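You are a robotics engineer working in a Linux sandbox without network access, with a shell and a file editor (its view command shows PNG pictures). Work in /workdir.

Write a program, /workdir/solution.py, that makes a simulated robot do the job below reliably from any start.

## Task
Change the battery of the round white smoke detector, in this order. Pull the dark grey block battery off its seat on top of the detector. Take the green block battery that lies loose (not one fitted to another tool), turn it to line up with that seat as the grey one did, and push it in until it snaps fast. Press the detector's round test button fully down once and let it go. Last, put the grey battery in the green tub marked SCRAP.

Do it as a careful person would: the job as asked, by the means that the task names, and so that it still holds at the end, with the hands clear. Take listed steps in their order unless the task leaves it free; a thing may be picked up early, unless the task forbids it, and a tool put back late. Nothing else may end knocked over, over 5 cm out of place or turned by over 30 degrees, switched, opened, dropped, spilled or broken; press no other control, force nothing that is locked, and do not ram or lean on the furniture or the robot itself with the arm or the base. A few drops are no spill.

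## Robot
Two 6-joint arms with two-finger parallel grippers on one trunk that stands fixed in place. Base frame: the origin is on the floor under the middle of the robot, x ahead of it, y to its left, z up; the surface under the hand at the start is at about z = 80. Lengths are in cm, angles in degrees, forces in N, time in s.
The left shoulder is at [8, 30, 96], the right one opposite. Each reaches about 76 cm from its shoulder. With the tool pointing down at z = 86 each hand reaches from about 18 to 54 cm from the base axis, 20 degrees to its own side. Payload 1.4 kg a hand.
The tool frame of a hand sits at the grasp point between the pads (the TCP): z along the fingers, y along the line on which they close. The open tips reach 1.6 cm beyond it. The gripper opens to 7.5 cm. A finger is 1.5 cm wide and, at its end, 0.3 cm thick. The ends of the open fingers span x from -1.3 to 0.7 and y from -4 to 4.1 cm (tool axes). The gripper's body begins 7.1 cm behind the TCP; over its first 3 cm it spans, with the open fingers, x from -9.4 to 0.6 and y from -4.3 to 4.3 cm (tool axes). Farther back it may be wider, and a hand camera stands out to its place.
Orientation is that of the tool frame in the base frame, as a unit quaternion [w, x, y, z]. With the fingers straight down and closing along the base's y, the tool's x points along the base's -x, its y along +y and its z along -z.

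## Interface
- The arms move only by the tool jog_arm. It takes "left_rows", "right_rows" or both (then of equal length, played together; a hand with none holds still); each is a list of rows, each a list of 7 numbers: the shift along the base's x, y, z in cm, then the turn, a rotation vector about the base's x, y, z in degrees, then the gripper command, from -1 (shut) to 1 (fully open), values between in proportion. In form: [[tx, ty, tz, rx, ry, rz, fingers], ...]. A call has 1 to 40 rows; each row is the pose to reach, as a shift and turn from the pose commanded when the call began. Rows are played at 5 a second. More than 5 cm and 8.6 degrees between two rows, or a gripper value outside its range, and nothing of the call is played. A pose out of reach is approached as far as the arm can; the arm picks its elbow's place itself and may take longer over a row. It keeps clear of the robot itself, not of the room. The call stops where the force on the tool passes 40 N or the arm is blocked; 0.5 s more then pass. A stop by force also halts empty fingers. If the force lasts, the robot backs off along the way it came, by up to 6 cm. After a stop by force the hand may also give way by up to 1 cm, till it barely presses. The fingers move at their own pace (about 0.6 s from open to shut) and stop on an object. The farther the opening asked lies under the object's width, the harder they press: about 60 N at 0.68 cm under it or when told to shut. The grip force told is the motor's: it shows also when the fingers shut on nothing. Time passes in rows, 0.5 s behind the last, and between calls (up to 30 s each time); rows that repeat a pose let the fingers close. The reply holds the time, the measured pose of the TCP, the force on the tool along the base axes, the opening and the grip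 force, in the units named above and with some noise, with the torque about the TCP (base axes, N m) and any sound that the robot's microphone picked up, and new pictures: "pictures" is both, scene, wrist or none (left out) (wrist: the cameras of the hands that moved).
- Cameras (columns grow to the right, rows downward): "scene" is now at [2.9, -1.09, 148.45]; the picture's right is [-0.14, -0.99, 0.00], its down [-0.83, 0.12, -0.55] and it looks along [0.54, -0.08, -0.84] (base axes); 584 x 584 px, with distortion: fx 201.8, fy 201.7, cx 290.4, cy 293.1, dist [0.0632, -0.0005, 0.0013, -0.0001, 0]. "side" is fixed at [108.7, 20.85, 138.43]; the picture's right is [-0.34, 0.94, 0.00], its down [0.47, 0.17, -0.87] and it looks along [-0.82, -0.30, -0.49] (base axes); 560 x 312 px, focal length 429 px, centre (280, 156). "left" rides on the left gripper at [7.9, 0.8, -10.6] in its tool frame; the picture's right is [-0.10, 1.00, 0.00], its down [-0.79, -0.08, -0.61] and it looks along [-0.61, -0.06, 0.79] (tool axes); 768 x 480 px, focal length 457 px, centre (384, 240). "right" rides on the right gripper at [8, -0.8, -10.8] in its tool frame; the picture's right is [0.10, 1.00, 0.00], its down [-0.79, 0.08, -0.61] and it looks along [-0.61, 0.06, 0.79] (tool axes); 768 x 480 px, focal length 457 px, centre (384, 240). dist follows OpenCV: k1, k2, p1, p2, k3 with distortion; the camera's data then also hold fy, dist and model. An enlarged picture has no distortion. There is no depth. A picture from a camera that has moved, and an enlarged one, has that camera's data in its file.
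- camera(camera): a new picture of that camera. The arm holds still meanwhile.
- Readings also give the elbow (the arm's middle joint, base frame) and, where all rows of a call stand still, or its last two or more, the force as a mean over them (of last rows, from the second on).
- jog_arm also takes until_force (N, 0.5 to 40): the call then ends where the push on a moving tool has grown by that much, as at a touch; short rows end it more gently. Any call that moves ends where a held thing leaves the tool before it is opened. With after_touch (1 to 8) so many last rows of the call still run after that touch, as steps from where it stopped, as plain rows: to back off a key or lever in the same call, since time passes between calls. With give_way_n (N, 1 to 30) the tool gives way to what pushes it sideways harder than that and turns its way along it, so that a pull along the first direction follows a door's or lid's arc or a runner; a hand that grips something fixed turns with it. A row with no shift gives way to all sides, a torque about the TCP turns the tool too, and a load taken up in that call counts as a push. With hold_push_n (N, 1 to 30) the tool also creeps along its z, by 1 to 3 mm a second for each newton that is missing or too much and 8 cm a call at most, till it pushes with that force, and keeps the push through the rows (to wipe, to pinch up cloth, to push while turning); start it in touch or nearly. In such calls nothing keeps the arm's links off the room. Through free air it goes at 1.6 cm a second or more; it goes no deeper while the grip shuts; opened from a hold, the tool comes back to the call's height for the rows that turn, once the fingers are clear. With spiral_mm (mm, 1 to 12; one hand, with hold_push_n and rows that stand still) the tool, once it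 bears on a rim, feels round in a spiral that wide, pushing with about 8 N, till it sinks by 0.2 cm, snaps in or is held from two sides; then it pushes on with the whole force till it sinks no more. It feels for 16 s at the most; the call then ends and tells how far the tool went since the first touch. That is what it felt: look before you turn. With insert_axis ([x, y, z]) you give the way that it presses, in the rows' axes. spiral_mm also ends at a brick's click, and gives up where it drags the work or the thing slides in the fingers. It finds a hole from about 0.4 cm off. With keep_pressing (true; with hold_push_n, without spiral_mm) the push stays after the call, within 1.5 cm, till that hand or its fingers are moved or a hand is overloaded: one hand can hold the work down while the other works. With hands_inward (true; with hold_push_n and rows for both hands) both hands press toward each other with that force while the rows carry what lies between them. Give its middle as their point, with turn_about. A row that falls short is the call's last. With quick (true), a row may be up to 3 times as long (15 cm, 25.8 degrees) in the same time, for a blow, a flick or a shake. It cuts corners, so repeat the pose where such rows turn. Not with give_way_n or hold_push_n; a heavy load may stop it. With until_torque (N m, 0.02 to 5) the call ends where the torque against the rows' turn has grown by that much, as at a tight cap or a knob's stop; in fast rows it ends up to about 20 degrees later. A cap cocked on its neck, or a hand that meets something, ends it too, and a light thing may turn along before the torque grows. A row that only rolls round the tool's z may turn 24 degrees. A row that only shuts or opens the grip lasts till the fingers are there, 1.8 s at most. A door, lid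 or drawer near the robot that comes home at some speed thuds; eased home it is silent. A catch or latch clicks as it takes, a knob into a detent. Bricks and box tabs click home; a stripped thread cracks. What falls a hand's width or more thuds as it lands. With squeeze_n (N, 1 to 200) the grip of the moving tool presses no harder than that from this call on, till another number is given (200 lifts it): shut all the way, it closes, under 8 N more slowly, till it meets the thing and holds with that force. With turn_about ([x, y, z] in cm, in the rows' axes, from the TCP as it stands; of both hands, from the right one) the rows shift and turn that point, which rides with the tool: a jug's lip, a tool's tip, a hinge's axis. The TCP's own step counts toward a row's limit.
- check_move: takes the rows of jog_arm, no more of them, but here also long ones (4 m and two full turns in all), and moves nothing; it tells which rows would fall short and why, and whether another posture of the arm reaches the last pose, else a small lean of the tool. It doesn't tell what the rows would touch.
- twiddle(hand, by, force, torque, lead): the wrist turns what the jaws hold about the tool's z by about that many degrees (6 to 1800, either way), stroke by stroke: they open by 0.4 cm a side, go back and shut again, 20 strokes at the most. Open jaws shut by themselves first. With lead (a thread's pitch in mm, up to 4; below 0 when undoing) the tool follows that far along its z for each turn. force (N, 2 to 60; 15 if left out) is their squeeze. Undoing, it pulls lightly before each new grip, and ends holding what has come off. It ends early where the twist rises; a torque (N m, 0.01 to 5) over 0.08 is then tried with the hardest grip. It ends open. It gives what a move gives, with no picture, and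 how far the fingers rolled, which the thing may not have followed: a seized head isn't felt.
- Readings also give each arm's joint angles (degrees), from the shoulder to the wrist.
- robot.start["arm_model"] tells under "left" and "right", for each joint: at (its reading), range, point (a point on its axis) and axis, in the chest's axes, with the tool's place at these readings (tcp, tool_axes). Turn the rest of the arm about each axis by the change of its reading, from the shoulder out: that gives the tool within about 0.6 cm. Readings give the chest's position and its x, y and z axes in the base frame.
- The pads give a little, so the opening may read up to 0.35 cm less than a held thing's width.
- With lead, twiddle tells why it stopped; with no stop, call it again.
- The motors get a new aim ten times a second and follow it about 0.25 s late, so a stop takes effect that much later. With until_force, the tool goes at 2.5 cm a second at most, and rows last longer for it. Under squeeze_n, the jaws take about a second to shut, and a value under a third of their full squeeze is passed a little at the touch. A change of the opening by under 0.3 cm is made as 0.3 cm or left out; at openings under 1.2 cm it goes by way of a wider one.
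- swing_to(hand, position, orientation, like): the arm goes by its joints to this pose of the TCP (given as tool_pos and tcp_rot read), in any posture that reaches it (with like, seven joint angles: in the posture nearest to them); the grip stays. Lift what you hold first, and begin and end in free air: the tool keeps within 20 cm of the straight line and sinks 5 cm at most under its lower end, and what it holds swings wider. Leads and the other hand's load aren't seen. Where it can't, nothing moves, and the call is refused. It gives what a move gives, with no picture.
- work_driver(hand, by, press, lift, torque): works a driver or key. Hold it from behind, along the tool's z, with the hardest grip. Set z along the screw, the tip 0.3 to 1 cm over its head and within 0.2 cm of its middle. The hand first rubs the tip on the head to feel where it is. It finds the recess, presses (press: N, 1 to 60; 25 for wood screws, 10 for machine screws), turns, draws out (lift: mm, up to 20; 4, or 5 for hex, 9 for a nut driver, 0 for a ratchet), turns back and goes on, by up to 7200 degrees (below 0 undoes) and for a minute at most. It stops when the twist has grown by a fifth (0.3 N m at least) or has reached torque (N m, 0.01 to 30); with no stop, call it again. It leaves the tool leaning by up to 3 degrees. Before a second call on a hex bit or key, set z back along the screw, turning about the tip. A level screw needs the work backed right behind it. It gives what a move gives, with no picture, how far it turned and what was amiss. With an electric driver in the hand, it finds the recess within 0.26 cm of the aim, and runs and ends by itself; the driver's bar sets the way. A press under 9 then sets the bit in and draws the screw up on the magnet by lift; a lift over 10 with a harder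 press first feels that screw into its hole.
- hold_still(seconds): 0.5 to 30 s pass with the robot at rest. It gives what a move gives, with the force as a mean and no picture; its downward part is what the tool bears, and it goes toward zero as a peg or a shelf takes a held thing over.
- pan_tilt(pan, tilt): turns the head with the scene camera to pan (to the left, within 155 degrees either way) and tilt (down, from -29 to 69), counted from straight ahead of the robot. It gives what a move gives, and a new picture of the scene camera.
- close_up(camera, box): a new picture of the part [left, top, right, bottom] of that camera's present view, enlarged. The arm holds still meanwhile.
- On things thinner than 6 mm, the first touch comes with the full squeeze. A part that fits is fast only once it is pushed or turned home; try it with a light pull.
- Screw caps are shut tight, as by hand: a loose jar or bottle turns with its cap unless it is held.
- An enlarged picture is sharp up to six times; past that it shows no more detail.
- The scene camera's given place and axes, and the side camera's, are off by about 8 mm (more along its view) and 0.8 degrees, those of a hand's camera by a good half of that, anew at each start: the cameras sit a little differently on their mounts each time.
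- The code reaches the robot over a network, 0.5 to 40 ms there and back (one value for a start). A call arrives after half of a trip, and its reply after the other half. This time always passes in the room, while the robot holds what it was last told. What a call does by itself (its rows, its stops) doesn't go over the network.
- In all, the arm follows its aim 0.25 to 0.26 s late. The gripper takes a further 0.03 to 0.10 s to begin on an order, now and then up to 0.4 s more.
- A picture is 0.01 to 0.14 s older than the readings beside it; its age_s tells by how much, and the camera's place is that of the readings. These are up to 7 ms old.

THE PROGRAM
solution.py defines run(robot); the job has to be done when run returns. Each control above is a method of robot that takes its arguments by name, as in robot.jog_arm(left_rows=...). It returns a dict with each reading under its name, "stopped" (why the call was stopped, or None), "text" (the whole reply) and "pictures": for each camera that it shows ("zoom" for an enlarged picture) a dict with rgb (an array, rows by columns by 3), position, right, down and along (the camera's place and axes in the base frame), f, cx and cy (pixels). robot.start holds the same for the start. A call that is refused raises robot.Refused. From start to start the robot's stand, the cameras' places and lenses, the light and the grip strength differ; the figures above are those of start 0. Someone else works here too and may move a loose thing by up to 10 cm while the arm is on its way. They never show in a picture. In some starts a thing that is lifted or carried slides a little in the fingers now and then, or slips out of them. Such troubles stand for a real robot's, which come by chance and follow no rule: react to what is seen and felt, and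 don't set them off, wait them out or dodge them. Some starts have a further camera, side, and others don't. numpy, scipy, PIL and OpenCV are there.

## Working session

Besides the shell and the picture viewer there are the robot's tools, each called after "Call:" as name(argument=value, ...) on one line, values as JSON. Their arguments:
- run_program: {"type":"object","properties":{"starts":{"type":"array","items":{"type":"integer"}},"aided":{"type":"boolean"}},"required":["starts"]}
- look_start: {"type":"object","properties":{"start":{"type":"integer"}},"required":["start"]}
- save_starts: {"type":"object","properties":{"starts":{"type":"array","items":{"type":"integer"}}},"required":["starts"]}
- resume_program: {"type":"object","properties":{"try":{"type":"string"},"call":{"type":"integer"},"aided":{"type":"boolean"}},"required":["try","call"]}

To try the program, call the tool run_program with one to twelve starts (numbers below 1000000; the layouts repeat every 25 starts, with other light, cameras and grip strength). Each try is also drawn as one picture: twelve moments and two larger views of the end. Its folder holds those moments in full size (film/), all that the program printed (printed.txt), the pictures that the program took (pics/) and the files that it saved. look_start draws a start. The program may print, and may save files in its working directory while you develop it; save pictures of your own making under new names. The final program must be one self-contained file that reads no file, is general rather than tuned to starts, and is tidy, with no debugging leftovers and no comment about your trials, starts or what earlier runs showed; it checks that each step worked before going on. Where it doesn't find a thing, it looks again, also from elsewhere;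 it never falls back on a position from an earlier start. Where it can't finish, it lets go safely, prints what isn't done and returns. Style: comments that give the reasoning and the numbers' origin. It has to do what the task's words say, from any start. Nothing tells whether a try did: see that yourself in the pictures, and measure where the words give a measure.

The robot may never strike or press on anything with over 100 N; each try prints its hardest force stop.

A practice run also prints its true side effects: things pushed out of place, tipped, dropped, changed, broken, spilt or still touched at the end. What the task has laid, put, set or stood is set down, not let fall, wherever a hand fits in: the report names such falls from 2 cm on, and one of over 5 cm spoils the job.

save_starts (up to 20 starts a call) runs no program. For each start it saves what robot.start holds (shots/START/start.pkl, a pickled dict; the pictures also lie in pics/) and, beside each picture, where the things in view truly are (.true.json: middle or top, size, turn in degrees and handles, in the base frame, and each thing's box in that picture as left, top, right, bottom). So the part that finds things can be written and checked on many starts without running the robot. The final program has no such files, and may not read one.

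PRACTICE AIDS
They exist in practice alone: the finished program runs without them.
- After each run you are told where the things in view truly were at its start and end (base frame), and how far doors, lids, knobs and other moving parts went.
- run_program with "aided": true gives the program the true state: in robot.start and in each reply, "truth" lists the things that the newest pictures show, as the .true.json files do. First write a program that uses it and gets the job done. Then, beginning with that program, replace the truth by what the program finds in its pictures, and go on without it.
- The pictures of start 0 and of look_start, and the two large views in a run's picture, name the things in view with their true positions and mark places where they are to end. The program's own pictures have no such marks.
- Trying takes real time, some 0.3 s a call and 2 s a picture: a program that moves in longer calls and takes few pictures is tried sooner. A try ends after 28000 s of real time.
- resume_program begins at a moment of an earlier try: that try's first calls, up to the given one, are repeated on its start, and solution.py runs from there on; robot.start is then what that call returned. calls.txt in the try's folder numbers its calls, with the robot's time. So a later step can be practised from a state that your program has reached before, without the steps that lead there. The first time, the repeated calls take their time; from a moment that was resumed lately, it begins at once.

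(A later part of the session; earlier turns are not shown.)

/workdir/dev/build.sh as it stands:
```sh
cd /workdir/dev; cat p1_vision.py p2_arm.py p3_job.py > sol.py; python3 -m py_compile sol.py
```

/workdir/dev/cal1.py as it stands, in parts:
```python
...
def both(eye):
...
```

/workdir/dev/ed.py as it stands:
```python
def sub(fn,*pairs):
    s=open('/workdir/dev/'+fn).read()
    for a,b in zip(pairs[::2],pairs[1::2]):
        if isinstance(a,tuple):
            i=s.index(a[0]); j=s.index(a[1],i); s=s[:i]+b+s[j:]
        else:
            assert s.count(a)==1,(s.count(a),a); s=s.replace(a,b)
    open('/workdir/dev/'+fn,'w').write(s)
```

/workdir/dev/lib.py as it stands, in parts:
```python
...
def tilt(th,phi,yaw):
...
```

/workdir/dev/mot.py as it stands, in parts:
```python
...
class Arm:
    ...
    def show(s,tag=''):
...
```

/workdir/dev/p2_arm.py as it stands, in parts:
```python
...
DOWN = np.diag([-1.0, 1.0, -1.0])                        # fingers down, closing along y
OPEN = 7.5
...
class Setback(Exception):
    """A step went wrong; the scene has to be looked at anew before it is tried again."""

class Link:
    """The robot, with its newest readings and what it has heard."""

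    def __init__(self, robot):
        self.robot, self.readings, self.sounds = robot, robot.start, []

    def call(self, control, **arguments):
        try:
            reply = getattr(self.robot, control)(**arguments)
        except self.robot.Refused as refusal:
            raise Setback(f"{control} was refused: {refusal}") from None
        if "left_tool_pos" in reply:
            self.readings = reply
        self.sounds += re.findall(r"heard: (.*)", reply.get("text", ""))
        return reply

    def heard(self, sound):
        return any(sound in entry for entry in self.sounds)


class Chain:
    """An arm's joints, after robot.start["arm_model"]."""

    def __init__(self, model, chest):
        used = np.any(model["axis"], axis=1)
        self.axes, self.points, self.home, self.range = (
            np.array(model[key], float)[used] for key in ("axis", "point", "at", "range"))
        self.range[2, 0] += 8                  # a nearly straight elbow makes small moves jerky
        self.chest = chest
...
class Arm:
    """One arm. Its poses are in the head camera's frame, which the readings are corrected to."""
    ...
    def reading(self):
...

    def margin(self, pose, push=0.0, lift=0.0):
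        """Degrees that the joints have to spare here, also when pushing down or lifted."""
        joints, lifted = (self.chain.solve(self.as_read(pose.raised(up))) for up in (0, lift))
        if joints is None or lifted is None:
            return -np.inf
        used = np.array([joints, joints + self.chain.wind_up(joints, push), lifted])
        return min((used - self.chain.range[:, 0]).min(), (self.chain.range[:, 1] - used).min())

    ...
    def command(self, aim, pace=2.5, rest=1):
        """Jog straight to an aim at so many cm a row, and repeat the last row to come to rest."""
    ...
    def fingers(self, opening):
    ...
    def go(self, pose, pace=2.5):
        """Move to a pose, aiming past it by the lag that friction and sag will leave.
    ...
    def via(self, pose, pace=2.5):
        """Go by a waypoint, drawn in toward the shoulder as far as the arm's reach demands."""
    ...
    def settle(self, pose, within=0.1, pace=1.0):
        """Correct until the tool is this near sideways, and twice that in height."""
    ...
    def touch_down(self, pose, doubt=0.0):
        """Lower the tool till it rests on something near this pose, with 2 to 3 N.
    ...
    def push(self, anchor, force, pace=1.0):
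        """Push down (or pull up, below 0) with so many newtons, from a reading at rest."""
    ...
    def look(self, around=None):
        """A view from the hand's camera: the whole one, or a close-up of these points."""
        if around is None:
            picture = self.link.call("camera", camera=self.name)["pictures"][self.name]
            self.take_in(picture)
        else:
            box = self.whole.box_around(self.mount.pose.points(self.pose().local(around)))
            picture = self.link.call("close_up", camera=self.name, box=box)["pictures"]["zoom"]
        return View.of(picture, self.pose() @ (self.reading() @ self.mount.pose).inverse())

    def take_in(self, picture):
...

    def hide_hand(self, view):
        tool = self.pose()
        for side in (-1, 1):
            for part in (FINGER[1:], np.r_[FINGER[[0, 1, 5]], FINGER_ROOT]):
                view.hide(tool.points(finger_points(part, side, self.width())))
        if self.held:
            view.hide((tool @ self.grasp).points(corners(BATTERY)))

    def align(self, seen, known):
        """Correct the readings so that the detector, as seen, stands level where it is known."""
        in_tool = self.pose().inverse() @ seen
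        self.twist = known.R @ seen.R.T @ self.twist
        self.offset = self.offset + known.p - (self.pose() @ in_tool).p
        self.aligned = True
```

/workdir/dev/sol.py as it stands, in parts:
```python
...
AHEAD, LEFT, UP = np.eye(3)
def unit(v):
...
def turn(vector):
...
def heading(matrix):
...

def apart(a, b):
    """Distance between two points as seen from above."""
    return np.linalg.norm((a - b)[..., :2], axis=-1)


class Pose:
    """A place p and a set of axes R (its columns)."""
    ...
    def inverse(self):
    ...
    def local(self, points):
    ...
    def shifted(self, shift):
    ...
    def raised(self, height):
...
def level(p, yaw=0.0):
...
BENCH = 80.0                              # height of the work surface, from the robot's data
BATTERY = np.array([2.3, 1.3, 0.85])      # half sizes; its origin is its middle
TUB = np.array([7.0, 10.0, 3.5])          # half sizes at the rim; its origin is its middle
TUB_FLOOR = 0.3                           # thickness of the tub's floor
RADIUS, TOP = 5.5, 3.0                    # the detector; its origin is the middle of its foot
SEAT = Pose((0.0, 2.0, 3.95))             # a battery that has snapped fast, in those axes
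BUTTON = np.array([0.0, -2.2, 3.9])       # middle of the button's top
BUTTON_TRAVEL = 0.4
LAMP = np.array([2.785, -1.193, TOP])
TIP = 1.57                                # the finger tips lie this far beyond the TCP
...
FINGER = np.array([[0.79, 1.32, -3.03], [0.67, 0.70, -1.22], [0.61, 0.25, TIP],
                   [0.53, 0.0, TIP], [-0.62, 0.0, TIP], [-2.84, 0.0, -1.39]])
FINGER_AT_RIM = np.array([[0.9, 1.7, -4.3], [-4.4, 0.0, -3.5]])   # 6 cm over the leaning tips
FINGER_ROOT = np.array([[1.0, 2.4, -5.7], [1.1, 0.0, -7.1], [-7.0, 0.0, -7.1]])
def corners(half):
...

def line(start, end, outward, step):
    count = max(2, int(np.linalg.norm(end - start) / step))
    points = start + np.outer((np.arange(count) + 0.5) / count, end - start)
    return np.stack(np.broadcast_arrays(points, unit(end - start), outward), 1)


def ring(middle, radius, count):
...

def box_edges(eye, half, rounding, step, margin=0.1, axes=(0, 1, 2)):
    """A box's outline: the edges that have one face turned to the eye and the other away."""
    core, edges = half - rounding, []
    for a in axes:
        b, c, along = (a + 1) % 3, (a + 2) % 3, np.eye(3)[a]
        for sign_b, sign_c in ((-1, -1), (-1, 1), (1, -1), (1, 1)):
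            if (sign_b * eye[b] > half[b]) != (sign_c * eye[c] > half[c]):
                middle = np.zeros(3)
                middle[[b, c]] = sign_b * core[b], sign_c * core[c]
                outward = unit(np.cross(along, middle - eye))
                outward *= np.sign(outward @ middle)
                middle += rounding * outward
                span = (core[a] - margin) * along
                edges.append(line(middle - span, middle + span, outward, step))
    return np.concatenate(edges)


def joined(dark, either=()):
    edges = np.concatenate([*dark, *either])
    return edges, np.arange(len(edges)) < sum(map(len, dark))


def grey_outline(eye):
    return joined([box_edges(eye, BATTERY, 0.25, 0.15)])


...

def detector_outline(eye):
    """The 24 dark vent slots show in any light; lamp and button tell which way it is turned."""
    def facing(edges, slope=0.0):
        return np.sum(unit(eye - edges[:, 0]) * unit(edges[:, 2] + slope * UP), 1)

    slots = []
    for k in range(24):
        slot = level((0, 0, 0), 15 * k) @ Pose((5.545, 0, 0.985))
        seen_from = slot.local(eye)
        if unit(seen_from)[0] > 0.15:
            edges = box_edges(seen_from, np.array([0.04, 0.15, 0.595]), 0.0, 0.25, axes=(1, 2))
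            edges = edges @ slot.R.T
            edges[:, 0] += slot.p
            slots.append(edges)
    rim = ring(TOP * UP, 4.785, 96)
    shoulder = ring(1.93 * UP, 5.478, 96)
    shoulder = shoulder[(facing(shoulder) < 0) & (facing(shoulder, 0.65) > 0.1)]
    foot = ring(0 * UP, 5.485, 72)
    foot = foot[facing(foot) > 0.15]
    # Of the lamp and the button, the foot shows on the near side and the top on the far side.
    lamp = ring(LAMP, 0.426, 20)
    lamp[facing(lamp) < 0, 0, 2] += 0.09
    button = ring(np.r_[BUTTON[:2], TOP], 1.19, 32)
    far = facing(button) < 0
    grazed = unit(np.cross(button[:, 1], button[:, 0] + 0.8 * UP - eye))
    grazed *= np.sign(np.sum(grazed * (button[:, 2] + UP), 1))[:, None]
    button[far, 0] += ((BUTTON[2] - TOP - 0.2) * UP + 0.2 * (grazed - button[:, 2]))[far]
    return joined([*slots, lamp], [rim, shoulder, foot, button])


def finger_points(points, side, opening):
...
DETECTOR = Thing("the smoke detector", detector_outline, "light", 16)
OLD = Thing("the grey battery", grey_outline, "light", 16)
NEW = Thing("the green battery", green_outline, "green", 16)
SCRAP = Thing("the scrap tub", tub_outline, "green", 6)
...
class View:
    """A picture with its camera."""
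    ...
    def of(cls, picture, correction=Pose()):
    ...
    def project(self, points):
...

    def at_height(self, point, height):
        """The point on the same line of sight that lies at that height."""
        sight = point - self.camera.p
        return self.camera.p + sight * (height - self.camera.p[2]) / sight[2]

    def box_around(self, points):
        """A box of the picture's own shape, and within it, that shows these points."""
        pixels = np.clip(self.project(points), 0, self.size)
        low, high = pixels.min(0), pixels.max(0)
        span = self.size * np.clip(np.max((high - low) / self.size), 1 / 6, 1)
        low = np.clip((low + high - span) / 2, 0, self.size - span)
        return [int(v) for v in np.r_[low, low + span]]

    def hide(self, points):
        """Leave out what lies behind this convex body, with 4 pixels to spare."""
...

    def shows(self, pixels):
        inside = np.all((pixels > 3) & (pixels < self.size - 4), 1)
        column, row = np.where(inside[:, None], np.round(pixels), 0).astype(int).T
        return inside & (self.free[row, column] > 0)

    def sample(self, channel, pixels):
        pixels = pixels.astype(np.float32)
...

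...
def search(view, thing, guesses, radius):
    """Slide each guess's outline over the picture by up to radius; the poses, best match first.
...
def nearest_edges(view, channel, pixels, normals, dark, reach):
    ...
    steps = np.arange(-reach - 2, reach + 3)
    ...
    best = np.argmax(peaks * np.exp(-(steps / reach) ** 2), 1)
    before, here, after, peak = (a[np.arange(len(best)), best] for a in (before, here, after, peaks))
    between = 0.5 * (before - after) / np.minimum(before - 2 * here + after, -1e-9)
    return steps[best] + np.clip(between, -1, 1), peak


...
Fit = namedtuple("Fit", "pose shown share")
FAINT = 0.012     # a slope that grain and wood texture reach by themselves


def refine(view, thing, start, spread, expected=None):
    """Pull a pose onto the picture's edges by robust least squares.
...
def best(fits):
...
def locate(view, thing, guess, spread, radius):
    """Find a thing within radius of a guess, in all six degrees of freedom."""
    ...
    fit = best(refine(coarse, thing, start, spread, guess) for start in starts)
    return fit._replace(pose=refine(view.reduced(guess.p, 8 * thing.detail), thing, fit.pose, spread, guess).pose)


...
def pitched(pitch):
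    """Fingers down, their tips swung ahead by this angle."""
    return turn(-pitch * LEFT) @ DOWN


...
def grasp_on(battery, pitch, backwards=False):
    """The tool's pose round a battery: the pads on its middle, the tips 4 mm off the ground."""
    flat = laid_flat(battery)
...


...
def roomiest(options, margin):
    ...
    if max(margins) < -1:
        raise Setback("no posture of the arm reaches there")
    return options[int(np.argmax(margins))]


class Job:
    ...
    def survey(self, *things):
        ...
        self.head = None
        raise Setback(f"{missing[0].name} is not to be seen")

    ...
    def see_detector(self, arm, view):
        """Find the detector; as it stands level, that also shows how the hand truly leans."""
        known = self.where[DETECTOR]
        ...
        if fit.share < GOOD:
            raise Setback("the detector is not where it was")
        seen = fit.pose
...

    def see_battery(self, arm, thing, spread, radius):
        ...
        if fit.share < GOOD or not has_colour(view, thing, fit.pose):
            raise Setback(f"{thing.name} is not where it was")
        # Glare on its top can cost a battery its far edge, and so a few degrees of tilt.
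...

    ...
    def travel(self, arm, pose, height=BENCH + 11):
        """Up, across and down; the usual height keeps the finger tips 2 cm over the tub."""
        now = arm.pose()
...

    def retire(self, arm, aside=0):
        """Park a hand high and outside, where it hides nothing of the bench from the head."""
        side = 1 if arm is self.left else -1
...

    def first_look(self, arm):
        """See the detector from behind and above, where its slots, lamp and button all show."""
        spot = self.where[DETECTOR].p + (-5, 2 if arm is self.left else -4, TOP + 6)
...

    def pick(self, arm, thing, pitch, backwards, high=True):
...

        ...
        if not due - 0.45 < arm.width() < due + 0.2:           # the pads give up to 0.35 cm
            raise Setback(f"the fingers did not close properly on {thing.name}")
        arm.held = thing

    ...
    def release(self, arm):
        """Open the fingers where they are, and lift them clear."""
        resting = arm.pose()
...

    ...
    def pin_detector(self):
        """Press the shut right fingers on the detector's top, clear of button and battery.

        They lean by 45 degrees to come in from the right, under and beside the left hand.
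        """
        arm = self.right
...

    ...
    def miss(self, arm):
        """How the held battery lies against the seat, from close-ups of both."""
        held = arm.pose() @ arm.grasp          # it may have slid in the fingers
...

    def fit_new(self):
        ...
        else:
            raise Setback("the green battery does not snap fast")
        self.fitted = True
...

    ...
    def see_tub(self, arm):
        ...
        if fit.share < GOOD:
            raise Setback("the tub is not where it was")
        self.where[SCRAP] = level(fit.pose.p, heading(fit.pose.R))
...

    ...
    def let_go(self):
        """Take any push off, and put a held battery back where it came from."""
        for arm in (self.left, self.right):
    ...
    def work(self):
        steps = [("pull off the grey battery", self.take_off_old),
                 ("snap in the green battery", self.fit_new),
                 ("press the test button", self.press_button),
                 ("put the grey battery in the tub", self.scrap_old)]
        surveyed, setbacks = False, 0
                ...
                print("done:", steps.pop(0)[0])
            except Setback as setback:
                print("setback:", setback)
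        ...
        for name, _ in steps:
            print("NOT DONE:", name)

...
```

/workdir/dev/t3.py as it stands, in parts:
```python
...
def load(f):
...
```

```bash
cd /workdir/dev; python3 - <<'E'
from ed import sub
sub('p1_vision.py',
('TUB = np.array','RADIUS, TOP'),
'''TUB = np.array([7.2, 10.2, 3.5])          # half sizes at the rim; its origin is its middle
TUB_WALL, TUB_FLOOR = 0.9, 0.3            # from the rim's outside to the inside; floor thickness
''',
'''BUTTON_TRAVEL = 0.4
''','''BUTTON_RADIUS = 1.19
''',
'button = ring(np.r_[BUTTON[:2], TOP], 1.19, 32)','button = ring(np.r_[BUTTON[:2], TOP], BUTTON_RADIUS, 32)',
('def box_edges','def joined'),
'''def box_edges(eye, half, rounding, step, graze=0.0, axes=(0, 1, 2)):
    """A box's outline: the edges that have one face turned to the eye and the other away.

    A face counts as turned away unless the sine of the eye's angle over it passes graze.
    """
    core, limit, edges = half - rounding, half + graze * np.linalg.norm(eye), []
    for a in axes:
        b, c, along = (a + 1) % 3, (a + 2) % 3, np.eye(3)[a]
        for sign_b, sign_c in ((-1, -1), (-1, 1), (1, -1), (1, 1)):
            if (sign_b * eye[b] > limit[b]) != (sign_c * eye[c] > limit[c]):
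                middle = np.zeros(3)
                middle[[b, c]] = sign_b * core[b], sign_c * core[c]
                outward = unit(np.cross(along, middle - eye))
                outward *= np.sign(outward @ middle)
                middle += rounding * outward
                span = (core[a] - 0.1) * along
                edges.append(line(middle - span, middle + span, outward, step))
    return np.concatenate(edges)


''',
('def grey_outline','def detector_outline'),
'''def battery_outline(eye):
    """A face seen at under 9 degrees mirrors the bench and loses its own colour."""
    return joined([box_edges(eye, BATTERY, 0.25, 0.12, graze=0.15)])


def tub_outline(eye):
    """Of each wall the rim, or the foot where its outside shows; without the round corners."""
    edges = []
    for outward in (AHEAD, LEFT, -AHEAD, -LEFT):
        middle, span = TUB * (outward + UP), (TUB - 1.3) * np.cross(UP, outward)
        if unit(eye - middle) @ outward > 0.23:
            middle = TUB * (outward - UP) - 0.5 * outward      # the rim stands out over the foot
        edges.append(line(middle - span, middle + span, outward, 0.6))
    return joined(edges)


''',
'grey_outline, "light"','battery_outline, "light"',
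'green_outline, "green"','battery_outline, "green"',
('    def at_height','    def box_around'),
'''    def at_height(self, points, height):
        """The points on the same lines of sight that lie at that height."""
        sight = points - self.camera.p
        return self.camera.p + sight * (height - self.camera.p[2]) / sight[..., 2:]

''',
('    def shows','    def sample'),
'''    def shows(self, pixels):
        inside = np.all((pixels > 3) & (pixels < self.size - 4), -1)
        cells = np.where(inside[..., None], np.round(pixels), 0).astype(int)
        return inside & (self.free[cells[..., 1], cells[..., 0]] > 0)

''',
'''    before, here, after, peak = (a[np.arange(len(best)), best] for a in (before, here, after, peaks))
''','''    rows = np.arange(len(best))
    before, here, after, peak = (table[rows, best] for table in (before, here, after, peaks))
''',
'''    return fit._replace(pose=refine(view.reduced(guess.p, 8 * thing.detail), thing, fit.pose, spread, guess).pose)
''','''    fine = view.reduced(guess.p, 8 * thing.detail)
    return fit._replace(pose=refine(fine, thing, fit.pose, spread, guess).pose)
''',
'''def apart(a, b):''','''def between(a, b):
    """The angle between two directions."""
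    return np.degrees(np.arctan2(np.linalg.norm(np.cross(a, b)), a @ b))


def apart(a, b):''',
'''    between = 0.5 * (before - after) / np.minimum(before - 2 * here + after, -1e-9)
    return steps[best] + np.clip(between, -1, 1), peak''',
'''    fraction = 0.5 * (before - after) / np.minimum(before - 2 * here + after, -1e-9)
    return steps[best] + np.clip(fraction, -1, 1), peak''',
'''def line(start, end, outward, step):''','''def extent(battery, direction):
    """Half a battery's size along a direction."""
    return np.abs(direction @ battery.R) @ BATTERY


def squared(battery, direction):
    """A battery turned as little as brings one of its faces square to a direction."""
    face = max(np.r_[battery.R.T, -battery.R.T], key=lambda axis: axis @ direction)
    swing = between(face, direction) * unit(np.cross(face, direction) + 1e-12)
    return Pose(battery.p, turn(swing) @ battery.R)


def line(start, end, outward, step):''',
'''FAINT = 0.012     # a slope that grain and wood texture reach by themselves
''','''FAINT = 0.012     # a slope that grain and wood texture reach by themselves
GOOD = 0.55       # share of an outline that counts as found; clutter reaches about 0.4
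SURE = 0.85       # ... and that no wrong pose reaches
''')
E
cat > p1b_scene.py <<'E'


# --------------------------------------------------------------------------------------- scene

STANCES = Pose(), Pose(R=turn(90 * AHEAD)), Pose(R=turn(90 * LEFT))   # flat, on its side, on end
FLIPS = [Pose(R=turn(180 * axis)) for axis in (0 * UP, UP, AHEAD, LEFT)]   # all of one outline
CELL = 0.2                                # of the map of the tub's floor


def tone(view, channel, battery):
    """A channel's value on a battery, away from its edges and the print along its middle."""
    pixels = view.project(battery.points(corners(0.55 * BATTERY)))
    return np.median(view.sample(channel, pixels[None]))


def is_grey(greenness):
    """The green battery reads 0.4 to 0.8, the grey one about 0, copper and wood under -0.2."""
    return (greenness > -0.12) & (greenness < 0.15)


def has_colour(view, thing, battery):
    greenness = -tone(view, "green", battery)
    return greenness > 0.25 if thing is NEW else is_grey(greenness)


def top_strip(view, battery, half_length, half_width):
    """The strip along a battery's top that bears its print, as if seen from straight above."""
    x, y = np.meshgrid(*(np.arange(-half, half, 0.05) for half in (half_length, half_width)))
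    points = np.dstack([x, y, np.full_like(x, BATTERY[2])])
    return view.sample("light", view.project(battery.points(points)))


class Scene(dict):
    """The newest pose of each thing, and the means to find it in a view from above."""

    lettering = None                      # the grey battery's print, as it read on the seat

    def seat(self):
        return self[DETECTOR] @ SEAT

    def on_seat(self, thing):
        return np.linalg.norm(self[thing].p - self.seat().p) < 0.8

    def in_tub(self, points):
        return np.all(np.abs(self[SCRAP].local(points)[..., :2]) < TUB[:2] - TUB_WALL, -1)

    def gap(self, points, moving):
        """The least room between these points and the things that stand still."""
        gaps = []
        for top, radius in ((TOP * UP, RADIUS), (BUTTON, BUTTON_RADIUS)):
            top = self[DETECTOR].points(top)
            gaps.append(np.maximum(apart(points, top) - radius, points[..., 2] - top[2]))
        for thing, half in ((SCRAP, TUB), (OLD, BATTERY), (NEW, BATTERY)):
            if thing is not moving:
                gaps.append(np.max(np.abs(self[thing].local(points)) - half, -1))
        return np.min(gaps)

    # Finding

    def grounded(self, view, thing, pose):
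        """Slide a pose along the line of sight till it rests on the detector or the bench."""
        rest, height = squared(pose, UP).R, TUB[2] if thing is SCRAP else 0.0
        if thing in (OLD, NEW):
            height = extent(Pose(R=rest), UP)
            on_top = view.at_height(pose.p, BENCH + TOP + height)
            if apart(on_top, self[DETECTOR].p) < RADIUS - 0.7:
                return Pose(on_top, rest)
        return Pose(view.at_height(pose.p, BENCH + height), rest)

    def guesses(self, view, thing, point):
        """The ways in which a thing may rest where this point is seen."""
        if thing is DETECTOR:                  # its slots repeat every 15 degrees
            poses = [level(point, yaw) for yaw in range(-6, 7, 3)]
        elif thing is SCRAP:
            poses = [level(point, yaw) for yaw in range(-90, 90, 6)]
        else:
            poses = [level(point, yaw) @ stance for yaw in range(-90, 90, 10) for stance in STANCES]
        return [self.grounded(view, thing, pose) for pose in poses]

    def fit_near(self, view, thing, point):
        """The best fit of a thing near a point, in whichever way it may rest."""
        def fit(guesses, radius):
            reduced = view.reduced(point, 1.5 * thing.detail)
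            return best(refine(reduced, thing, squared(pose, UP), (1.5, 1.5, 1.5, 1, 1, 5))
                        for pose in search(view, thing, guesses, radius)[:5])

        # The camera may be 3 cm off along its view, which shows in the size of the large things.
        sight = unit(point - view.camera.p)
        depths = (0,) if thing in (OLD, NEW) else (-3, -1.5, 0, 1.5, 3)
        found = fit([guess.shifted(depth * sight) for guess in self.guesses(view, thing, point)
                     for depth in depths], 3)
        if thing is DETECTOR:
            found = fit([found.pose @ level((0, 0, 0), yaw) for yaw in range(0, 360, 15)], 0.3)
        return found._replace(pose=self.grounded(view, thing, found.pose))

    def stands_out(self, view, thing, pose):
        """Whether a battery has its colour, and differs from most of what lies around it."""
        if thing not in (OLD, NEW):
            return True
        outside = corners(BATTERY + [1.0, 1.0, 0.0])
        outside = np.r_[outside, outside * [0, 1, 1], outside * [1, 0, 1]]
        around = view.sample(thing.channel, view.project(pose.points(outside))[None])
        contrast = np.percentile(around, 40) - tone(view, thing.channel, pose)
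        return contrast > 0.2 and has_colour(view, thing, pose)

    def candidates(self, thing, wide):
        """Where a thing may be: where it last was, then all over the bench, likeliest first."""
        if thing in self or thing is OLD:
            yield self.get(thing, None) and self[thing].p if thing in self else self.seat().p
        places = [np.array([x, y, BENCH]) for x in (38, 49, 60) for y in range(-44, 45, 11)]
        guesses = [guess for place in places for guess in self.guesses(wide, thing, place)]
        for pose in search(wide, thing, guesses, 7):
            pose = self.grounded(wide, thing, pose)
            if self.stands_out(wide, thing, pose):
                yield pose.p

    def find(self, thing, wide, close_up):
        """Seek a thing in a wide view, and check up to six places in close-ups."""
        tried, found = [], []
        for point in self.candidates(thing, wide):
            if any(apart(point, other) < 2 for other in tried):
                continue
            tried.append(point)
            view = close_up(point + corners(np.array([11.0, 15.0, 1.0])))
            fit = self.fit_near(view, thing, point)
            if fit.shown * fit.share > GOOD + 0.1 and self.stands_out(view, thing, fit.pose):
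                found.append((fit, view))
            if len(tried) == 6 or found and found[-1][0].share > SURE - 0.05:
                break
        if not found:
            return thing is OLD and self.find_in_tub(close_up(self[SCRAP].points(corners(TUB))))
        fit, view = max(found, key=lambda pair: pair[0].share)
        self[thing] = self.oriented(view, fit.pose) if thing is NEW else fit.pose
        if thing is OLD and self.lettering is None and self.on_seat(OLD):
            self.lettering = top_strip(view, self.nearest_flip(fit.pose, self.seat()), 1.75, 0.4)
        return True

    @staticmethod
    def nearest_flip(battery, other):
        return max((battery @ flip for flip in FLIPS), key=lambda pose: np.sum(pose.R * other.R))

    def oriented(self, view, battery):
        """Tell the green battery's top and front by its print, which is like the grey one's.

        The print matches by about 0.95, read backwards by 0.75, and a blank face by 0.1. So a
        face that is out of sight counts 0.3, and the way it lay before has a small lead.
        """
        def match(pose):
            if self.lettering is None or unit(view.camera.p - pose.p) @ pose.R[:, 2] < 0.35:
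                return 0.3
            strip = top_strip(view, pose, 2.1, 0.7)
            return cv2.matchTemplate(strip, self.lettering, cv2.TM_CCOEFF_NORMED).max()

        as_before = self.nearest_flip(battery, self.get(NEW, self.seat()))
        poses = [as_before @ flip for flip in FLIPS]
        return poses[np.argmax(np.array([match(pose) for pose in poses]) + [0.08, 0, 0, 0])]

    # Inside the tub

    def floor_map(self, view):
        """A grid over the tub's floor in the tub's axes, and its greenness (nan where hidden)."""
        x, y = np.meshgrid(*(np.arange(-half, half, CELL) for half in TUB[:2] - TUB_WALL),
                           indexing="ij")
        # What lies there is about 1.6 cm thick, so its outline is traced at half that height.
        grid = np.dstack([x, y, np.full_like(x, TUB_FLOOR + 0.8 - TUB[2])])
        points = self[SCRAP].points(grid)
        pixels = view.project(points)
        shown = view.shows(pixels) & self.in_tub(view.at_height(points, BENCH + 2 * TUB[2]))
        return grid, np.where(shown, -view.sample("green", pixels), np.nan)

    def find_in_tub(self, view):
        """On that dark floor the grey battery has no clear edges; it is the one grey patch."""
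        grid, greenness = self.floor_map(view)
        patch = cv2.blur(is_grey(greenness).astype(np.float32), (7, 7))
        if patch.max() < 0.85:
            return False
        self[OLD] = Pose(self[SCRAP].points(grid[patch == patch.max()].mean(0)))
        return True

    def free_floor(self, view, battery, hand):
        """How to shift a battery from the tub's middle to where the floor has most room.

        Its pose and the points of the hand, which keep 6 mm from the walls, are in the tub's axes.
        """
        grid, greenness = self.floor_map(view)
        footprint = np.array([extent(battery, LEFT) + 0.6, extent(battery, AHEAD) + 0.3])
        window = tuple(np.round(2 * footprint / CELL).astype(int) | 1)
        room = cv2.blur((greenness > 0).astype(np.float32), window, borderType=cv2.BORDER_CONSTANT)
        shifts = grid * [1, 1, 0]
        body = np.abs(shifts[:, :, None] + np.r_[hand, battery.points(corners(BATTERY))])
        room[np.any(body[..., :2] > TUB[:2] - TUB_WALL - 0.6, (2, 3))] = -1
        return shifts.reshape(-1, 3)[np.argmax(room - 0.005 * np.linalg.norm(shifts, axis=2))]
E
python3 - <<'E'
import sys; sys.path.insert(0,'/workdir/dev')
from ed import sub
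sub('p1b_scene.py','''        if thing in self or thing is OLD:
            yield self.get(thing, None) and self[thing].p if thing in self else self.seat().p
''','''        if thing in self:
            yield self[thing].p
        elif thing is OLD:
            yield self.seat().p
''')
sub('p2_arm.py',
'''class Link:''','''class Surprise(Setback):
    """A thing was seen to lie otherwise than planned for; it is enough to plan again."""


class Link:''',
'''class Chain:''','''class Head:
    """The head's camera, turned to the bench; its close-ups have no distortion."""

    def __init__(self, link):
        self.link = link
        self.whole = View.of(link.call("pan_tilt", pan=0, tilt=55)["pictures"]["scene"])

    def look(self, around):
        reply = self.link.call("close_up", camera="scene", box=self.whole.box_around(around))
        return View.of(reply["pictures"]["zoom"])


class Chain:''',
'''    def margin(self, pose''','''    def load(self):
        return self.pose() @ self.grasp

    def holding(self, battery):
        """The tool's pose that has the held battery at this one."""
        return battery @ self.grasp.inverse()

    def margin(self, pose''',
'''        return View.of(picture, self.pose() @ (self.reading() @ self.mount.pose).inverse())
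''','''        view = View.of(picture, self.pose() @ (self.reading() @ self.mount.pose).inverse())
        for side in (-1, 1):
            for part in (FINGER[1:], np.r_[FINGER[[0, 1, 5]], FINGER_ROOT]):
                view.hide(self.pose().points(finger_points(part, side, self.width())))
        return view
''',
('    def hide_hand','    def align'),
'''    def look_past_load(self, around=None):
        view = self.look(around)
        if self.held:
            view.hide(self.load().points(corners(BATTERY)))
        return view

    def see_load(self):
        """Find the held battery anew, as it can slide and pivot between the pads."""
        view = self.look(self.load().points(corners(BATTERY + 1.2)))
        view.camera = self.pose().inverse() @ view.camera
        fit = locate(view, self.held, self.grasp, (0.8, 0.1, 0.8, 1, 8, 1), 1.5)
        if fit.share < GOOD:
            raise Setback(f"{self.held.name} cannot be made out in the fingers")
        self.grasp = fit.pose

''')
E
cat > p3_job.py <<'E'


# -------------------------------------------------------------------------------------- grasps

# axis, sign: the battery's axis along which the fingers close; pitch: as in pitched().
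Way = namedtuple("Way", "axis sign pitch")
HANDY = 22            # the pitch at which the arms reach farthest and the camera is well clear
PLAY = 1.4            # the fingers open this much wider than the battery: still clear of the button
# The hand's bulk beside its fingers: the underside of its body, and of its camera's case.
BULK = np.array([(x, y, -7.1) for x in range(-9, 2, 2) for y in (-4.3, 0, 4.3)]
                + [(9.5, y, -9.0) for y in (-3, 0, 3)])


def pitched(pitch):
    """Fingers down, their tips swung ahead by this angle."""
    return turn(-pitch * LEFT) @ DOWN


def by_tip(tip, axes):
    return Pose(tip - TIP * axes[:, 2], axes)


def bearing(tool):
    """Which way a hand faces, whatever its pitch; 0 is ahead."""
    return np.degrees(np.arctan2(-tool.R[0, 1], tool.R[1, 1]))


def both_fingers(points, opening):
    return np.concatenate([finger_points(points, side, opening) for side in (-1, 1)])


def grasp_on(battery, way):
    """The tool's pose round a battery: the pads on its middle, the tips 4 mm off the ground."""
    across = way.sign * battery.R[:, way.axis]
    ahead = unit(np.cross(across, UP))
    lowest_corner = 0.6 * abs(np.sin(np.radians(way.pitch)))
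    tip = (0.01 * way.pitch, 0, 0.4 + lowest_corner - extent(squared(battery, UP), UP))
    return (Pose(battery.p, np.c_[ahead, across, np.cross(ahead, across)])
            @ by_tip(np.array(tip), pitched(way.pitch)))


def ways_round(battery):
    """All grasps on a battery, handiest first: across its width, with the hand facing ahead."""
    ways = [Way(axis, sign, pitch) for axis in range(3) if abs(battery.R[2, axis]) < 0.6
            for sign in (1, -1) for pitch in (HANDY, 30, 40, 10, 0, -15, -30)]
    return sorted(ways, key=lambda way: abs(bearing(grasp_on(battery, way)))
                  + 2 * abs(way.pitch - HANDY) + 30 * (way.axis == 0))


def roomiest(options, margin):
    """The first option that leaves the joints 5 degrees to spare, else the roomiest, else None."""
    chosen, most = None, -1
    for option in options:
        spare = margin(option)
        if spare >= 5:
            return option
        if spare > most:
            chosen, most = option, spare
    return chosen


def reachable(options, margin):
    chosen = roomiest(options, margin)
    if chosen is None:
        raise Setback("no posture of the arm reaches there")
    return chosen


# ----------------------------------------------------------------------------------------- job

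PIN_FORCE = 16.0      # the battery holds with about 5 N, and has 2.6 times the pin's leverage
SNAP_FORCE = 20.0     # it snaps in at 12 to 15 N
BUTTON_FORCE = 10.0   # the button bottoms at under 5 N
SETBACKS = 14
ROUGH = (1, 1, 1, 2.5, 2.5, 4)           # how far a pose may be off at a hand's first look
NEAR = (0.3, 0.3, 0.3, 1.5, 1.5, 2)      # ... at a further look from nearly the same place
TUMBLED = (1, 1, 1, 15, 15, 15)          # ... and where a battery may lean on something


class Job:
    def __init__(self, robot):
        self.link = Link(robot)
        self.arms = self.left, self.right = Arm(self.link, "left"), Arm(self.link, "right")
        self.head, self.scene = Head(self.link), Scene()
        self.front = None                      # the bench surely reaches this far toward the robot
        self.snapped = self.pressed = False

    # Looking

    def survey(self):
        """Find everything anew with the head's camera, and what it misses with those of the hands."""
        missing = [DETECTOR, SCRAP, OLD, NEW]
        for eye, side in ((self.head, 0), (self.right, -1), (self.left, 1)):
            for arm in self.arms:
                self.retire(arm)
            if side:
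                self.travel(eye, Pose((38, 20 * side, BENCH + 20), pitched(5)))
            wide = eye.look(corners(np.array([16.0, 42.0, 1.0])) + (48, 0, BENCH))
            while missing and self.scene.find(missing[0], wide, eye.look):
                missing.pop(0)
            if not missing:
                break
        else:
            raise Setback(f"{missing[0].name} is not to be seen")
        for arm in self.arms:
            arm.aligned = False
        if self.front is None:                 # things are not stood at the very edge of a bench
            self.front = self.scene[DETECTOR].p[0] - RADIUS - 2.5

    def see_detector(self, arm, around=None):
        """Find the detector; as it stands level, that also shows how the hand truly leans."""
        view, known = arm.look_past_load(around), self.scene[DETECTOR]
        for thing in (OLD, NEW):
            if thing is not arm.held and apart(self.scene[thing].p, known.p) < RADIUS:
                view.hide(self.scene[thing].points(corners(BATTERY + 0.2)))
        fit = locate(view, DETECTOR, known, ROUGH, 3.5)
        if fit.share < GOOD:
            raise Setback("the detector is not where it was")
        if arm.aligned:                        # from then on a change means that it was nudged
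            known = level((*fit.pose.p[:2], BENCH), heading(fit.pose.R))
        arm.align(fit.pose, known)
        self.scene[DETECTOR] = known

    def see_battery(self, arm, thing, spread, radius):
        view, known = arm.look(), self.scene[thing]
        fit = locate(view, thing, known, spread, radius)
        if fit.share < SURE:
            others = [locate(view, thing, known @ stance, TUMBLED, 3.5) for stance in STANCES]
            fit = max([fit._replace(share=fit.share + 0.08), *others], key=lambda fit: fit.share)
        if fit.share < GOOD + 0.1 or not has_colour(view, thing, fit.pose):
            raise Setback(f"{thing.name} is not where it was")
        # Glare on its top can cost a battery its far edge, and so a few degrees of tilt.
        lying = squared(fit.pose, UP)
        seen = lying if np.linalg.norm((lying - fit.pose)[3:]) < 6 else fit.pose
        self.scene[thing] = seen
        if np.linalg.norm((seen - known)[3:]) > 12:
            if thing is NEW:
                self.scene[NEW] = self.scene.oriented(view, seen)
            raise Surprise(f"{thing.name} lies at another angle")

    def see_tub(self, arm):
        view = arm.look_past_load()
        fit = locate(view, SCRAP, self.scene[SCRAP], (1.5, 1.5, 0.3, 0.3, 0.3, 3), 4)
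        if fit.share < GOOD:
            raise Setback("the tub is not where it was")
        self.scene[SCRAP] = level(fit.pose.p, heading(fit.pose.R))
        return view

    # Moving with an empty hand

    def travel(self, arm, pose, height=BENCH + 11):
        """Up, across and down; the usual height keeps the finger tips 2 cm over the tub."""
        now = arm.pose()
        if now.p[2] < height - 1.5:
            arm.via(now.raised(height - now.p[2]))
        arm.opening = OPEN if height > BENCH + 10 else arm.opening
        if pose.p[2] < height - 1.5:
            arm.via(pose.raised(height - pose.p[2]), 4)
        arm.go(pose, 3)

    def retire(self, arm):
        """Park a hand high and outside, where it hides nothing of the bench from the head."""
        side = 1 if arm is self.left else -1
        park = level((33, 40 * side, BENCH + 20), 10 * side) @ Pose(R=pitched(10))
        if np.linalg.norm(park.p - arm.pose().p) > 5:
            self.travel(arm, park)

    def first_look(self, arm):
        """See the detector from behind and above, where its slots, lamp and button all show."""
        spot = self.scene[DETECTOR].p + (-5, 2 if arm is self.left else -4, TOP + 6)
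        yaws = (0, -15, -30) if arm is self.left else (10, 25, 40)
        poses = [level(spot, yaw) @ Pose(R=pitched(pitch)) for yaw in yaws for pitch in (25, 35)]
        self.travel(arm, reachable(poses, arm.margin))
        self.see_detector(arm)

    def call_up(self, arm):
        """Give one arm the bench to itself, with its readings checked."""
        self.retire(self.right if arm is self.left else self.left)
        if not arm.aligned:
            self.first_look(arm)

    # Handling a battery

    def room(self, arm, thing, battery, tool, push=0.0, lift=5.0):
        """What a hand round a battery has to spare, in degrees of the joints; 2 mm count as 5."""
        opening = 2 * extent(battery, tool.R[:, 1]) + PLAY
        hand = tool.points(np.r_[both_fingers(np.r_[FINGER, FINGER_AT_RIM], opening), BULK])
        gap = min(self.scene.gap(hand, thing), hand[:, 2].min() - BENCH)
        return 25 * gap if gap < -0.1 else min(25 * gap, arm.margin(tool, push, lift))

    def way_to_take(self, arm, thing, battery, among=None):
        return roomiest(ways_round(battery)[:among],
                        lambda way: self.room(arm, thing, battery, grasp_on(battery, way)))

    def close_on(self, arm, thing, way):
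        """Go down round a battery, with a last look on the way, and shut the fingers."""
        width = 2 * BATTERY[way.axis]
        arm.opening = width + PLAY
        arm.settle(grasp_on(self.scene[thing], way).raised(2.2), 0.2, 1.5)
        self.see_battery(arm, thing, NEAR, 1.5)
        arm.settle(grasp_on(self.scene[thing], way), 0.12)
        grasp = squared(arm.pose().inverse() @ self.scene[thing], LEFT)
        arm.fingers(0.0)
        if not width - 0.45 < arm.width() < width + 0.2:       # the pads give up to 0.35 cm
            raise Setback(f"the fingers did not close properly on {thing.name}")
        arm.held, arm.grasp = thing, Pose(grasp.p * [1, 0, 1], grasp.R)    # the pads centre it

    def pick(self, arm, thing, way):
        self.call_up(arm)
        self.travel(arm, grasp_on(self.scene[thing], way).raised(4.5))
        self.see_battery(arm, thing, ROUGH, 3.5)
        self.close_on(arm, thing, way)

    def carry(self, arm, battery):
        """Bring the held battery over a pose: low, in case it slips, and not over the button."""
        now = arm.load()
        step = (battery - now) * [1, 1, 0, 1, 1, 1]
        length = np.linalg.norm(step[:3]) + 1e-9
        along = step[:3] / length
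        beside = np.cross(UP, along) * np.sign(along[1])       # the side toward the robot
        to_button = self.scene[DETECTOR].points(BUTTON) - now.p
        path = [now, now + step]
        if 0 < to_button @ along < length and abs(to_button @ beside) < 3.7:
            shares = np.clip((to_button @ along + np.array([-2.5, 2.5])) / length, 0, 1)
            shift = (to_button @ beside + 3.7) * beside
            path[1:1] = [(now + share * step).shifted(shift) for share in shares]
        swept = np.concatenate([(start + share * (end - start)).points(corners(BATTERY))
                                for start, end in zip(path, path[1:])
                                for share in np.linspace(0, 1, 16)])
        # 1.5 cm are kept free under it, as it may slide that far down in the fingers.
        lift = max(BENCH + 1.5 - swept[:, 2].min(), 0)
        while self.scene.gap(swept + lift * UP, arm.held) < 1.5:
            lift += 0.2
        for waypoint in path[0 if lift > 0.3 else 1:-1]:
            arm.via(arm.holding(waypoint.raised(lift)), 1.5)
        arm.go(arm.holding(path[-1].raised(lift)))

    def release(self, arm):
        """Open the fingers where they are, and lift them clear."""
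        resting = arm.pose()
        self.scene[arm.held], arm.held = squared(arm.load(), UP), None
        arm.command(arm.reading().raised(-0.2))        # or the hand would drop as it lets go
        arm.fingers(min(arm.width() + PLAY, OPEN))
        arm.via(resting.raised(3), 1.0)

    def set_down(self, arm, battery):
        arm.touch_down(arm.holding(battery), doubt=1.5)
        self.release(arm)

    def turnings(self, thing, battery, tool):
        """How a grasp may turn a battery before letting go of it, each with a cost in degrees.

        The green one should end as the seat lies. If it is not top up, the hand can also swing
        it by 70 degrees about the pads, from where it tips onto its next face.
        """
        flat = squared(battery, UP)
        pivot = flat.R @ battery.R.T @ tool.R[:, 1]
        for roll in (0, 70, -70) if thing is NEW and flat.R[2, 2] < 0.5 else (0,):
            for yaw in range(-150, 151, 15):
                turned = Pose(R=turn(yaw * UP) @ turn(roll * pivot) @ flat.R)
                cost = 0.1 * (abs(roll) + abs(yaw))
                if thing is NEW:
                    ahead, _, top = squared(turned, UP).R.T
                    cost += between(top, UP) + 1.2 * between(ahead, self.scene.seat().R[:, 0])
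                if abs(bearing(tool) + yaw) < 120:             # the wrist turns no farther
                    yield cost, turned

    def free_place(self, arm, thing, grasp, turned):
        """Where this arm can lay a battery so turned, for the arm that needs it next; or None."""
        detector = self.scene[DETECTOR].p
        # The grey one waits between detector and tub, the green one where the left arm is freest.
        taker, liked = (self.right, (-1, -10, 0)) if thing is OLD else (self.left, (-8, 14, 0))
        points = [np.array([self.front + x, detector[1] + y, BENCH])
                  for x in range(0, 10, 3) for y in range(-16, 21, 3)]
        for point in sorted(points, key=lambda point: apart(point, detector + liked)):
            place = turned.shifted(point + extent(turned, UP) * UP)
            rest = squared(place, UP)
            if (self.scene.gap(point, thing) > 4.4
                    and self.room(arm, thing, place, place @ grasp.inverse()) > 4
                    and self.way_to_take(taker, thing, rest, among=4)):
                return place
        return None

    def move_aside(self, thing):
        """Lay a battery on free bench; it is picked up first unless a hand holds it already."""
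        holder = next((arm for arm in self.arms if arm.held), None)
        if holder:
            battery, grips = holder.load(), [(holder, None, holder.pose())]
        else:
            battery = self.scene[thing]
            grips = [(arm, way, grasp_on(battery, way))
                     for arm in self.arms for way in ways_round(battery)]
            grips = [grip for grip in grips if self.room(grip[0], thing, battery, grip[2]) > 2]
        plans = [(cost + 0.5 * rank, arm, way, tool.inverse() @ battery, turned)
                 for rank, (arm, way, tool) in enumerate(grips)
                 for cost, turned in self.turnings(thing, battery, tool)]
        for _, arm, way, grasp, turned in sorted(plans, key=lambda plan: plan[0]):
            place = self.free_place(arm, thing, grasp, turned)
            if place:
                break
        else:
            raise Setback(f"there is no way to lay {thing.name} aside")
        if way:
            self.pick(arm, thing, way)
        self.carry(arm, place)
        self.set_down(arm, place)

    # Step 1: the old battery comes off

    def pin_detector(self):
        """Press the shut right fingers on the detector's top, clear of button and battery.

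        They lean by 45 degrees to come in from the right, under and beside the left hand.
        """
        arm = self.right
        self.retire(self.left)
        self.first_look(arm)
        pins = [by_tip(np.array([-3.3, -0.5, TOP + 0.2]),
                       turn(45 * turn(azimuth * UP) @ -LEFT) @ turn(yaw * UP) @ DOWN)
                for azimuth, yaw in ((72, -5), (60, -5), (85, 5), (50, -15))]
        pin = reachable(pins, lambda pin: arm.margin(self.scene[DETECTOR] @ pin, PIN_FORCE))
        arm.opening = 0.0
        arm.go((self.scene[DETECTOR] @ pin).raised(5))
        arm.go((self.scene[DETECTOR] @ pin).raised(2), 1.5)
        self.see_detector(arm)
        arm.touch_down(self.scene[DETECTOR] @ pin)
        anchor = arm.reading()
        arm.push(anchor, PIN_FORCE)
        return anchor

    def pull_off(self, thing):
        """Pull a battery off the seat; it ends in the left hand, 2 cm over it."""
        arm, scene = self.left, self.scene
        in_detector = scene[DETECTOR].inverse() @ scene[thing]
        way = reachable([Way(1, sign, pitch) for pitch in (25, 30, 35, 40, 15) for sign in (1, -1)],
                        lambda way: arm.margin(grasp_on(scene[thing], way), lift=3))
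        pinned = self.pin_detector()
        self.first_look(arm)
        scene[thing] = scene[DETECTOR] @ in_detector
        self.close_on(arm, thing, way)
        anchor, start = arm.reading(), arm.pose()
        self.link.sounds.clear()
        for pull in range(4, 17, 2):           # by small steps, as the hand leaps when it gives
            arm.push(anchor, -pull)
            if self.link.heard("pop") or arm.pose().p[2] > start.p[2] + 2:
                break
        else:
            raise Setback(f"{thing.name} does not come off")
        arm.go(start.raised(2.0))
        self.right.push(pinned, 0)
        self.right.via(self.right.pose().shifted((-1, -3, 4)))
        self.retire(self.right)

    def take_off_old(self):
        if self.scene.on_seat(OLD):
            self.pull_off(OLD)
        if self.left.held or apart(self.scene[OLD].p, self.scene[DETECTOR].p) < RADIUS + 2:
            self.move_aside(OLD)

    # Step 2: the new battery goes on

    def way_to_fit(self):
        """A grasp that takes the green battery as it lies and also pushes it home; or None."""
        arm, battery, seat = self.left, self.scene[NEW], self.scene.seat()
        if between(battery.R[:, 2], UP) > 10:
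            return None
        return roomiest(
            [Way(1, sign, pitch) for pitch in (25, 30, 35, 20, 40) for sign in (1, -1)],
            lambda way: min(self.room(arm, NEW, battery, grasp_on(battery, way)),
                            arm.margin(grasp_on(seat, way), SNAP_FORCE, lift=2)))

    def take_new(self):
        for _ in range(6):                     # after a tumble it may need two rolls and two turns
            way = self.way_to_fit()
            if way:
                return self.pick(self.left, NEW, way)
            self.move_aside(NEW)
            self.survey()
        raise Setback("the green battery cannot be turned to suit the seat")

    def miss(self, arm):
        """How the held battery lies against the seat, from close-ups of both."""
        arm.see_load()
        body = corners(np.array([RADIUS, RADIUS, TOP / 2])) + TOP / 2 * UP
        self.see_detector(arm, self.scene[DETECTOR].points(body))
        return arm.load() - self.scene.seat()

    def push_home(self, arm):
        """Line the held battery up just over the seat, which grips within 4 mm, and push.

        The camera judges least well along its view, so further tries shift along the seat.
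        """
        self.miss(arm)
        pushes = 0
        for _ in range(9):
            aim = self.scene.seat() @ Pose(AHEAD * (0, 0, -0.2, 0.2)[pushes % 4])
            arm.settle(arm.holding(aim.raised(0.8)), 0.1, 0.5)
            if self.miss(arm)[2] < 0.1 and pushes:             # the detector has come up with it
                return arm.touch_down(arm.holding(self.scene.seat()))
            aim = self.scene.seat() @ Pose(AHEAD * (0, 0, -0.2, 0.2)[pushes % 4])
            arm.settle(arm.holding(aim.raised(0.55)), 0.08, 0.5)
            arm.go(arm.holding(aim.raised(0.1)), 0.3)
            miss = self.miss(arm)
            if np.linalg.norm(miss[:2]) < 0.3 + 0.05 * pushes and np.linalg.norm(miss[3:]) < 2.5:
                anchor, pushes = arm.reading(), pushes + 1
                self.link.sounds.clear()
                arm.push(anchor, SNAP_FORCE + pushes - 1)
                arm.push(anchor, 1)
                if self.link.heard("snap"):
                    return None
        raise Setback("the green battery does not snap fast")

    def is_fitted(self):
        askew = np.linalg.norm((self.scene[NEW] - self.scene.seat())[3:])
        return self.snapped and self.scene.on_seat(NEW) and askew < 6

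    def fit_new(self):
        arm = self.left
        if self.is_fitted():
            return
        self.take_off_old()
        if self.snapped and self.scene.on_seat(NEW):
            self.pull_off(NEW)
        else:
            self.take_new()
        self.snapped = False
        self.carry(arm, self.scene.seat())
        self.push_home(arm)
        self.snapped = True
        self.release(arm)
        self.see_detector(arm)
        self.scene[NEW] = self.scene.seat()
        self.see_battery(arm, NEW, NEAR, 1.5)
        if not self.is_fitted():
            raise Setback("the green battery does not sit in line with the seat")

    # Step 3: the test button

    def press_button(self):
        """One stroke from well above: the button is light, so any correction near it is a press."""
        arm, scene = self.left, self.scene
        if self.pressed:
            return

        def on_button(axes):
            # The lower edge of the leaning tips goes on the button's middle.
            return Pose(scene[DETECTOR].points(BUTTON) - axes @ FINGER[3], axes)

        def is_down():
            self.see_detector(arm)
            tip = arm.pose().points(FINGER[3]) - scene[DETECTOR].points(BUTTON)
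            return np.linalg.norm(tip[:2]) < 0.8 and tip[2] < -0.25    # it travels 4 mm

        self.call_up(arm)
        axes = reachable([turn(yaw * UP) @ pitched(pitch)
                          for yaw in (0, -20, 20, -40) for pitch in (25, 32, 40)],
                         lambda axes: arm.margin(on_button(axes), BUTTON_FORCE, lift=2))
        self.travel(arm, on_button(axes).shifted((-3, 0, 3.5)), BENCH + 8)
        self.see_detector(arm)
        arm.opening = 0.0
        arm.via(on_button(axes).raised(2.5))
        self.link.sounds.clear()
        try:
            arm.settle(on_button(axes).raised(1.7), 0.2)
            arm.go(on_button(axes), 0.5)
            anchor = arm.reading()
            for force in (BUTTON_FORCE, 1.5 * BUTTON_FORCE):
                arm.push(anchor, force)
                self.pressed = self.link.heard("click") or is_down()
                if self.pressed:
                    break
            arm.push(anchor, 0)                # or the slanting aim would drag the detector along
            arm.via(on_button(axes).raised(4), 1.5)
        finally:
            self.pressed |= self.link.heard("click")           # whatever else, never a second time
        if not self.pressed:
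            raise Setback("the button did not go down")

    # Step 4: the old battery goes in the tub

    def scrap_old(self):
        arm, scene = self.right, self.scene
        if scene.in_tub(scene[OLD].p):
            return
        if not self.way_to_take(arm, OLD, scene[OLD]):
            self.move_aside(OLD)
        self.pick(arm, OLD, self.way_to_take(arm, OLD, scene[OLD]))
        # In the tub's axes, on the middle of its floor. A lower camera would meet the rim.
        poses = [Pose(R=turn(yaw * UP) @ pitched(HANDY) @ arm.grasp.R)
                 for yaw in (0, 20, -20, 45, -45, 90, -90)]
        lying = reachable([pose.raised(TUB_FLOOR - TUB[2] + extent(pose, UP)) for pose in poses],
                          lambda pose: arm.margin(arm.holding(scene[SCRAP] @ pose), lift=9))
        self.carry(arm, scene[SCRAP] @ lying.shifted(AHEAD))
        view = self.see_tub(arm)
        hand = arm.holding(lying).points(both_fingers(FINGER_AT_RIM, arm.width() + PLAY))
        place = scene[SCRAP] @ lying.shifted(scene.free_floor(view, lying, hand))
        over = arm.holding(place.raised(8.5))
        arm.via(over, 2)
        self.set_down(arm, place)
        arm.via(over.shifted((-2, 0, 1.5)))
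        if not scene.find_in_tub(self.see_tub(arm)):
            raise Setback("the grey battery does not show in the tub")

    # The whole

    def let_go(self):
        """Take any push off, and put a held battery back where it came from."""
        for arm in self.arms:
            if np.linalg.norm(arm.aim.p - arm.reading().p) > 1.5:
                arm.command(arm.reading())
        for arm in self.arms:
            if not arm.held:
                if arm.opening == 0 and arm.width() > 1:
                    arm.fingers(min(arm.width() + PLAY, OPEN))
            elif np.linalg.norm(self.scene[arm.held].p - arm.load().p) < 0.5:
                self.release(arm)
            else:
                self.carry(arm, self.scene[arm.held])
                self.set_down(arm, self.scene[arm.held])

    def work(self):
        steps = [("pull off the grey battery", self.take_off_old),
                 ("snap in the green battery", self.fit_new),
                 ("press the test button", self.press_button),
                 ("put the grey battery in the tub", self.scrap_old)]
        surveyed, setbacks = False, 0
        while steps and setbacks < SETBACKS:
            try:
                if not surveyed:
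                    self.let_go()
                    self.survey()
                    surveyed = True
                steps[0][1]()
                print("done:", steps.pop(0)[0])
            except Setback as setback:
                print("setback:", setback)
                surveyed, setbacks = surveyed and isinstance(setback, Surprise), setbacks + 1
        try:
            self.let_go()
            for arm in self.arms:
                self.retire(arm)
        except Setback as setback:
            print("setback:", setback)
        for name, _ in steps:
            print("NOT DONE:", name)


def run(robot):
    Job(robot).work()
E
echo 'cd /workdir/dev; cat p1_vision.py p1b_scene.py p2_arm.py p3_job.py > sol.py; python3 -m py_compile sol.py; awk "length>100{print FILENAME\":\"FNR}" p1_vision.py p1b_scene.py p2_arm.py p3_job.py' > build.sh; sh build.sh; python3 -m pyflakes sol.py; df -h /workdir | tail -1
```

```text
p3_job.py:91
/dev/vda        252G  2.1G   80G   3% /
python3.13: No module named pyflakes
```

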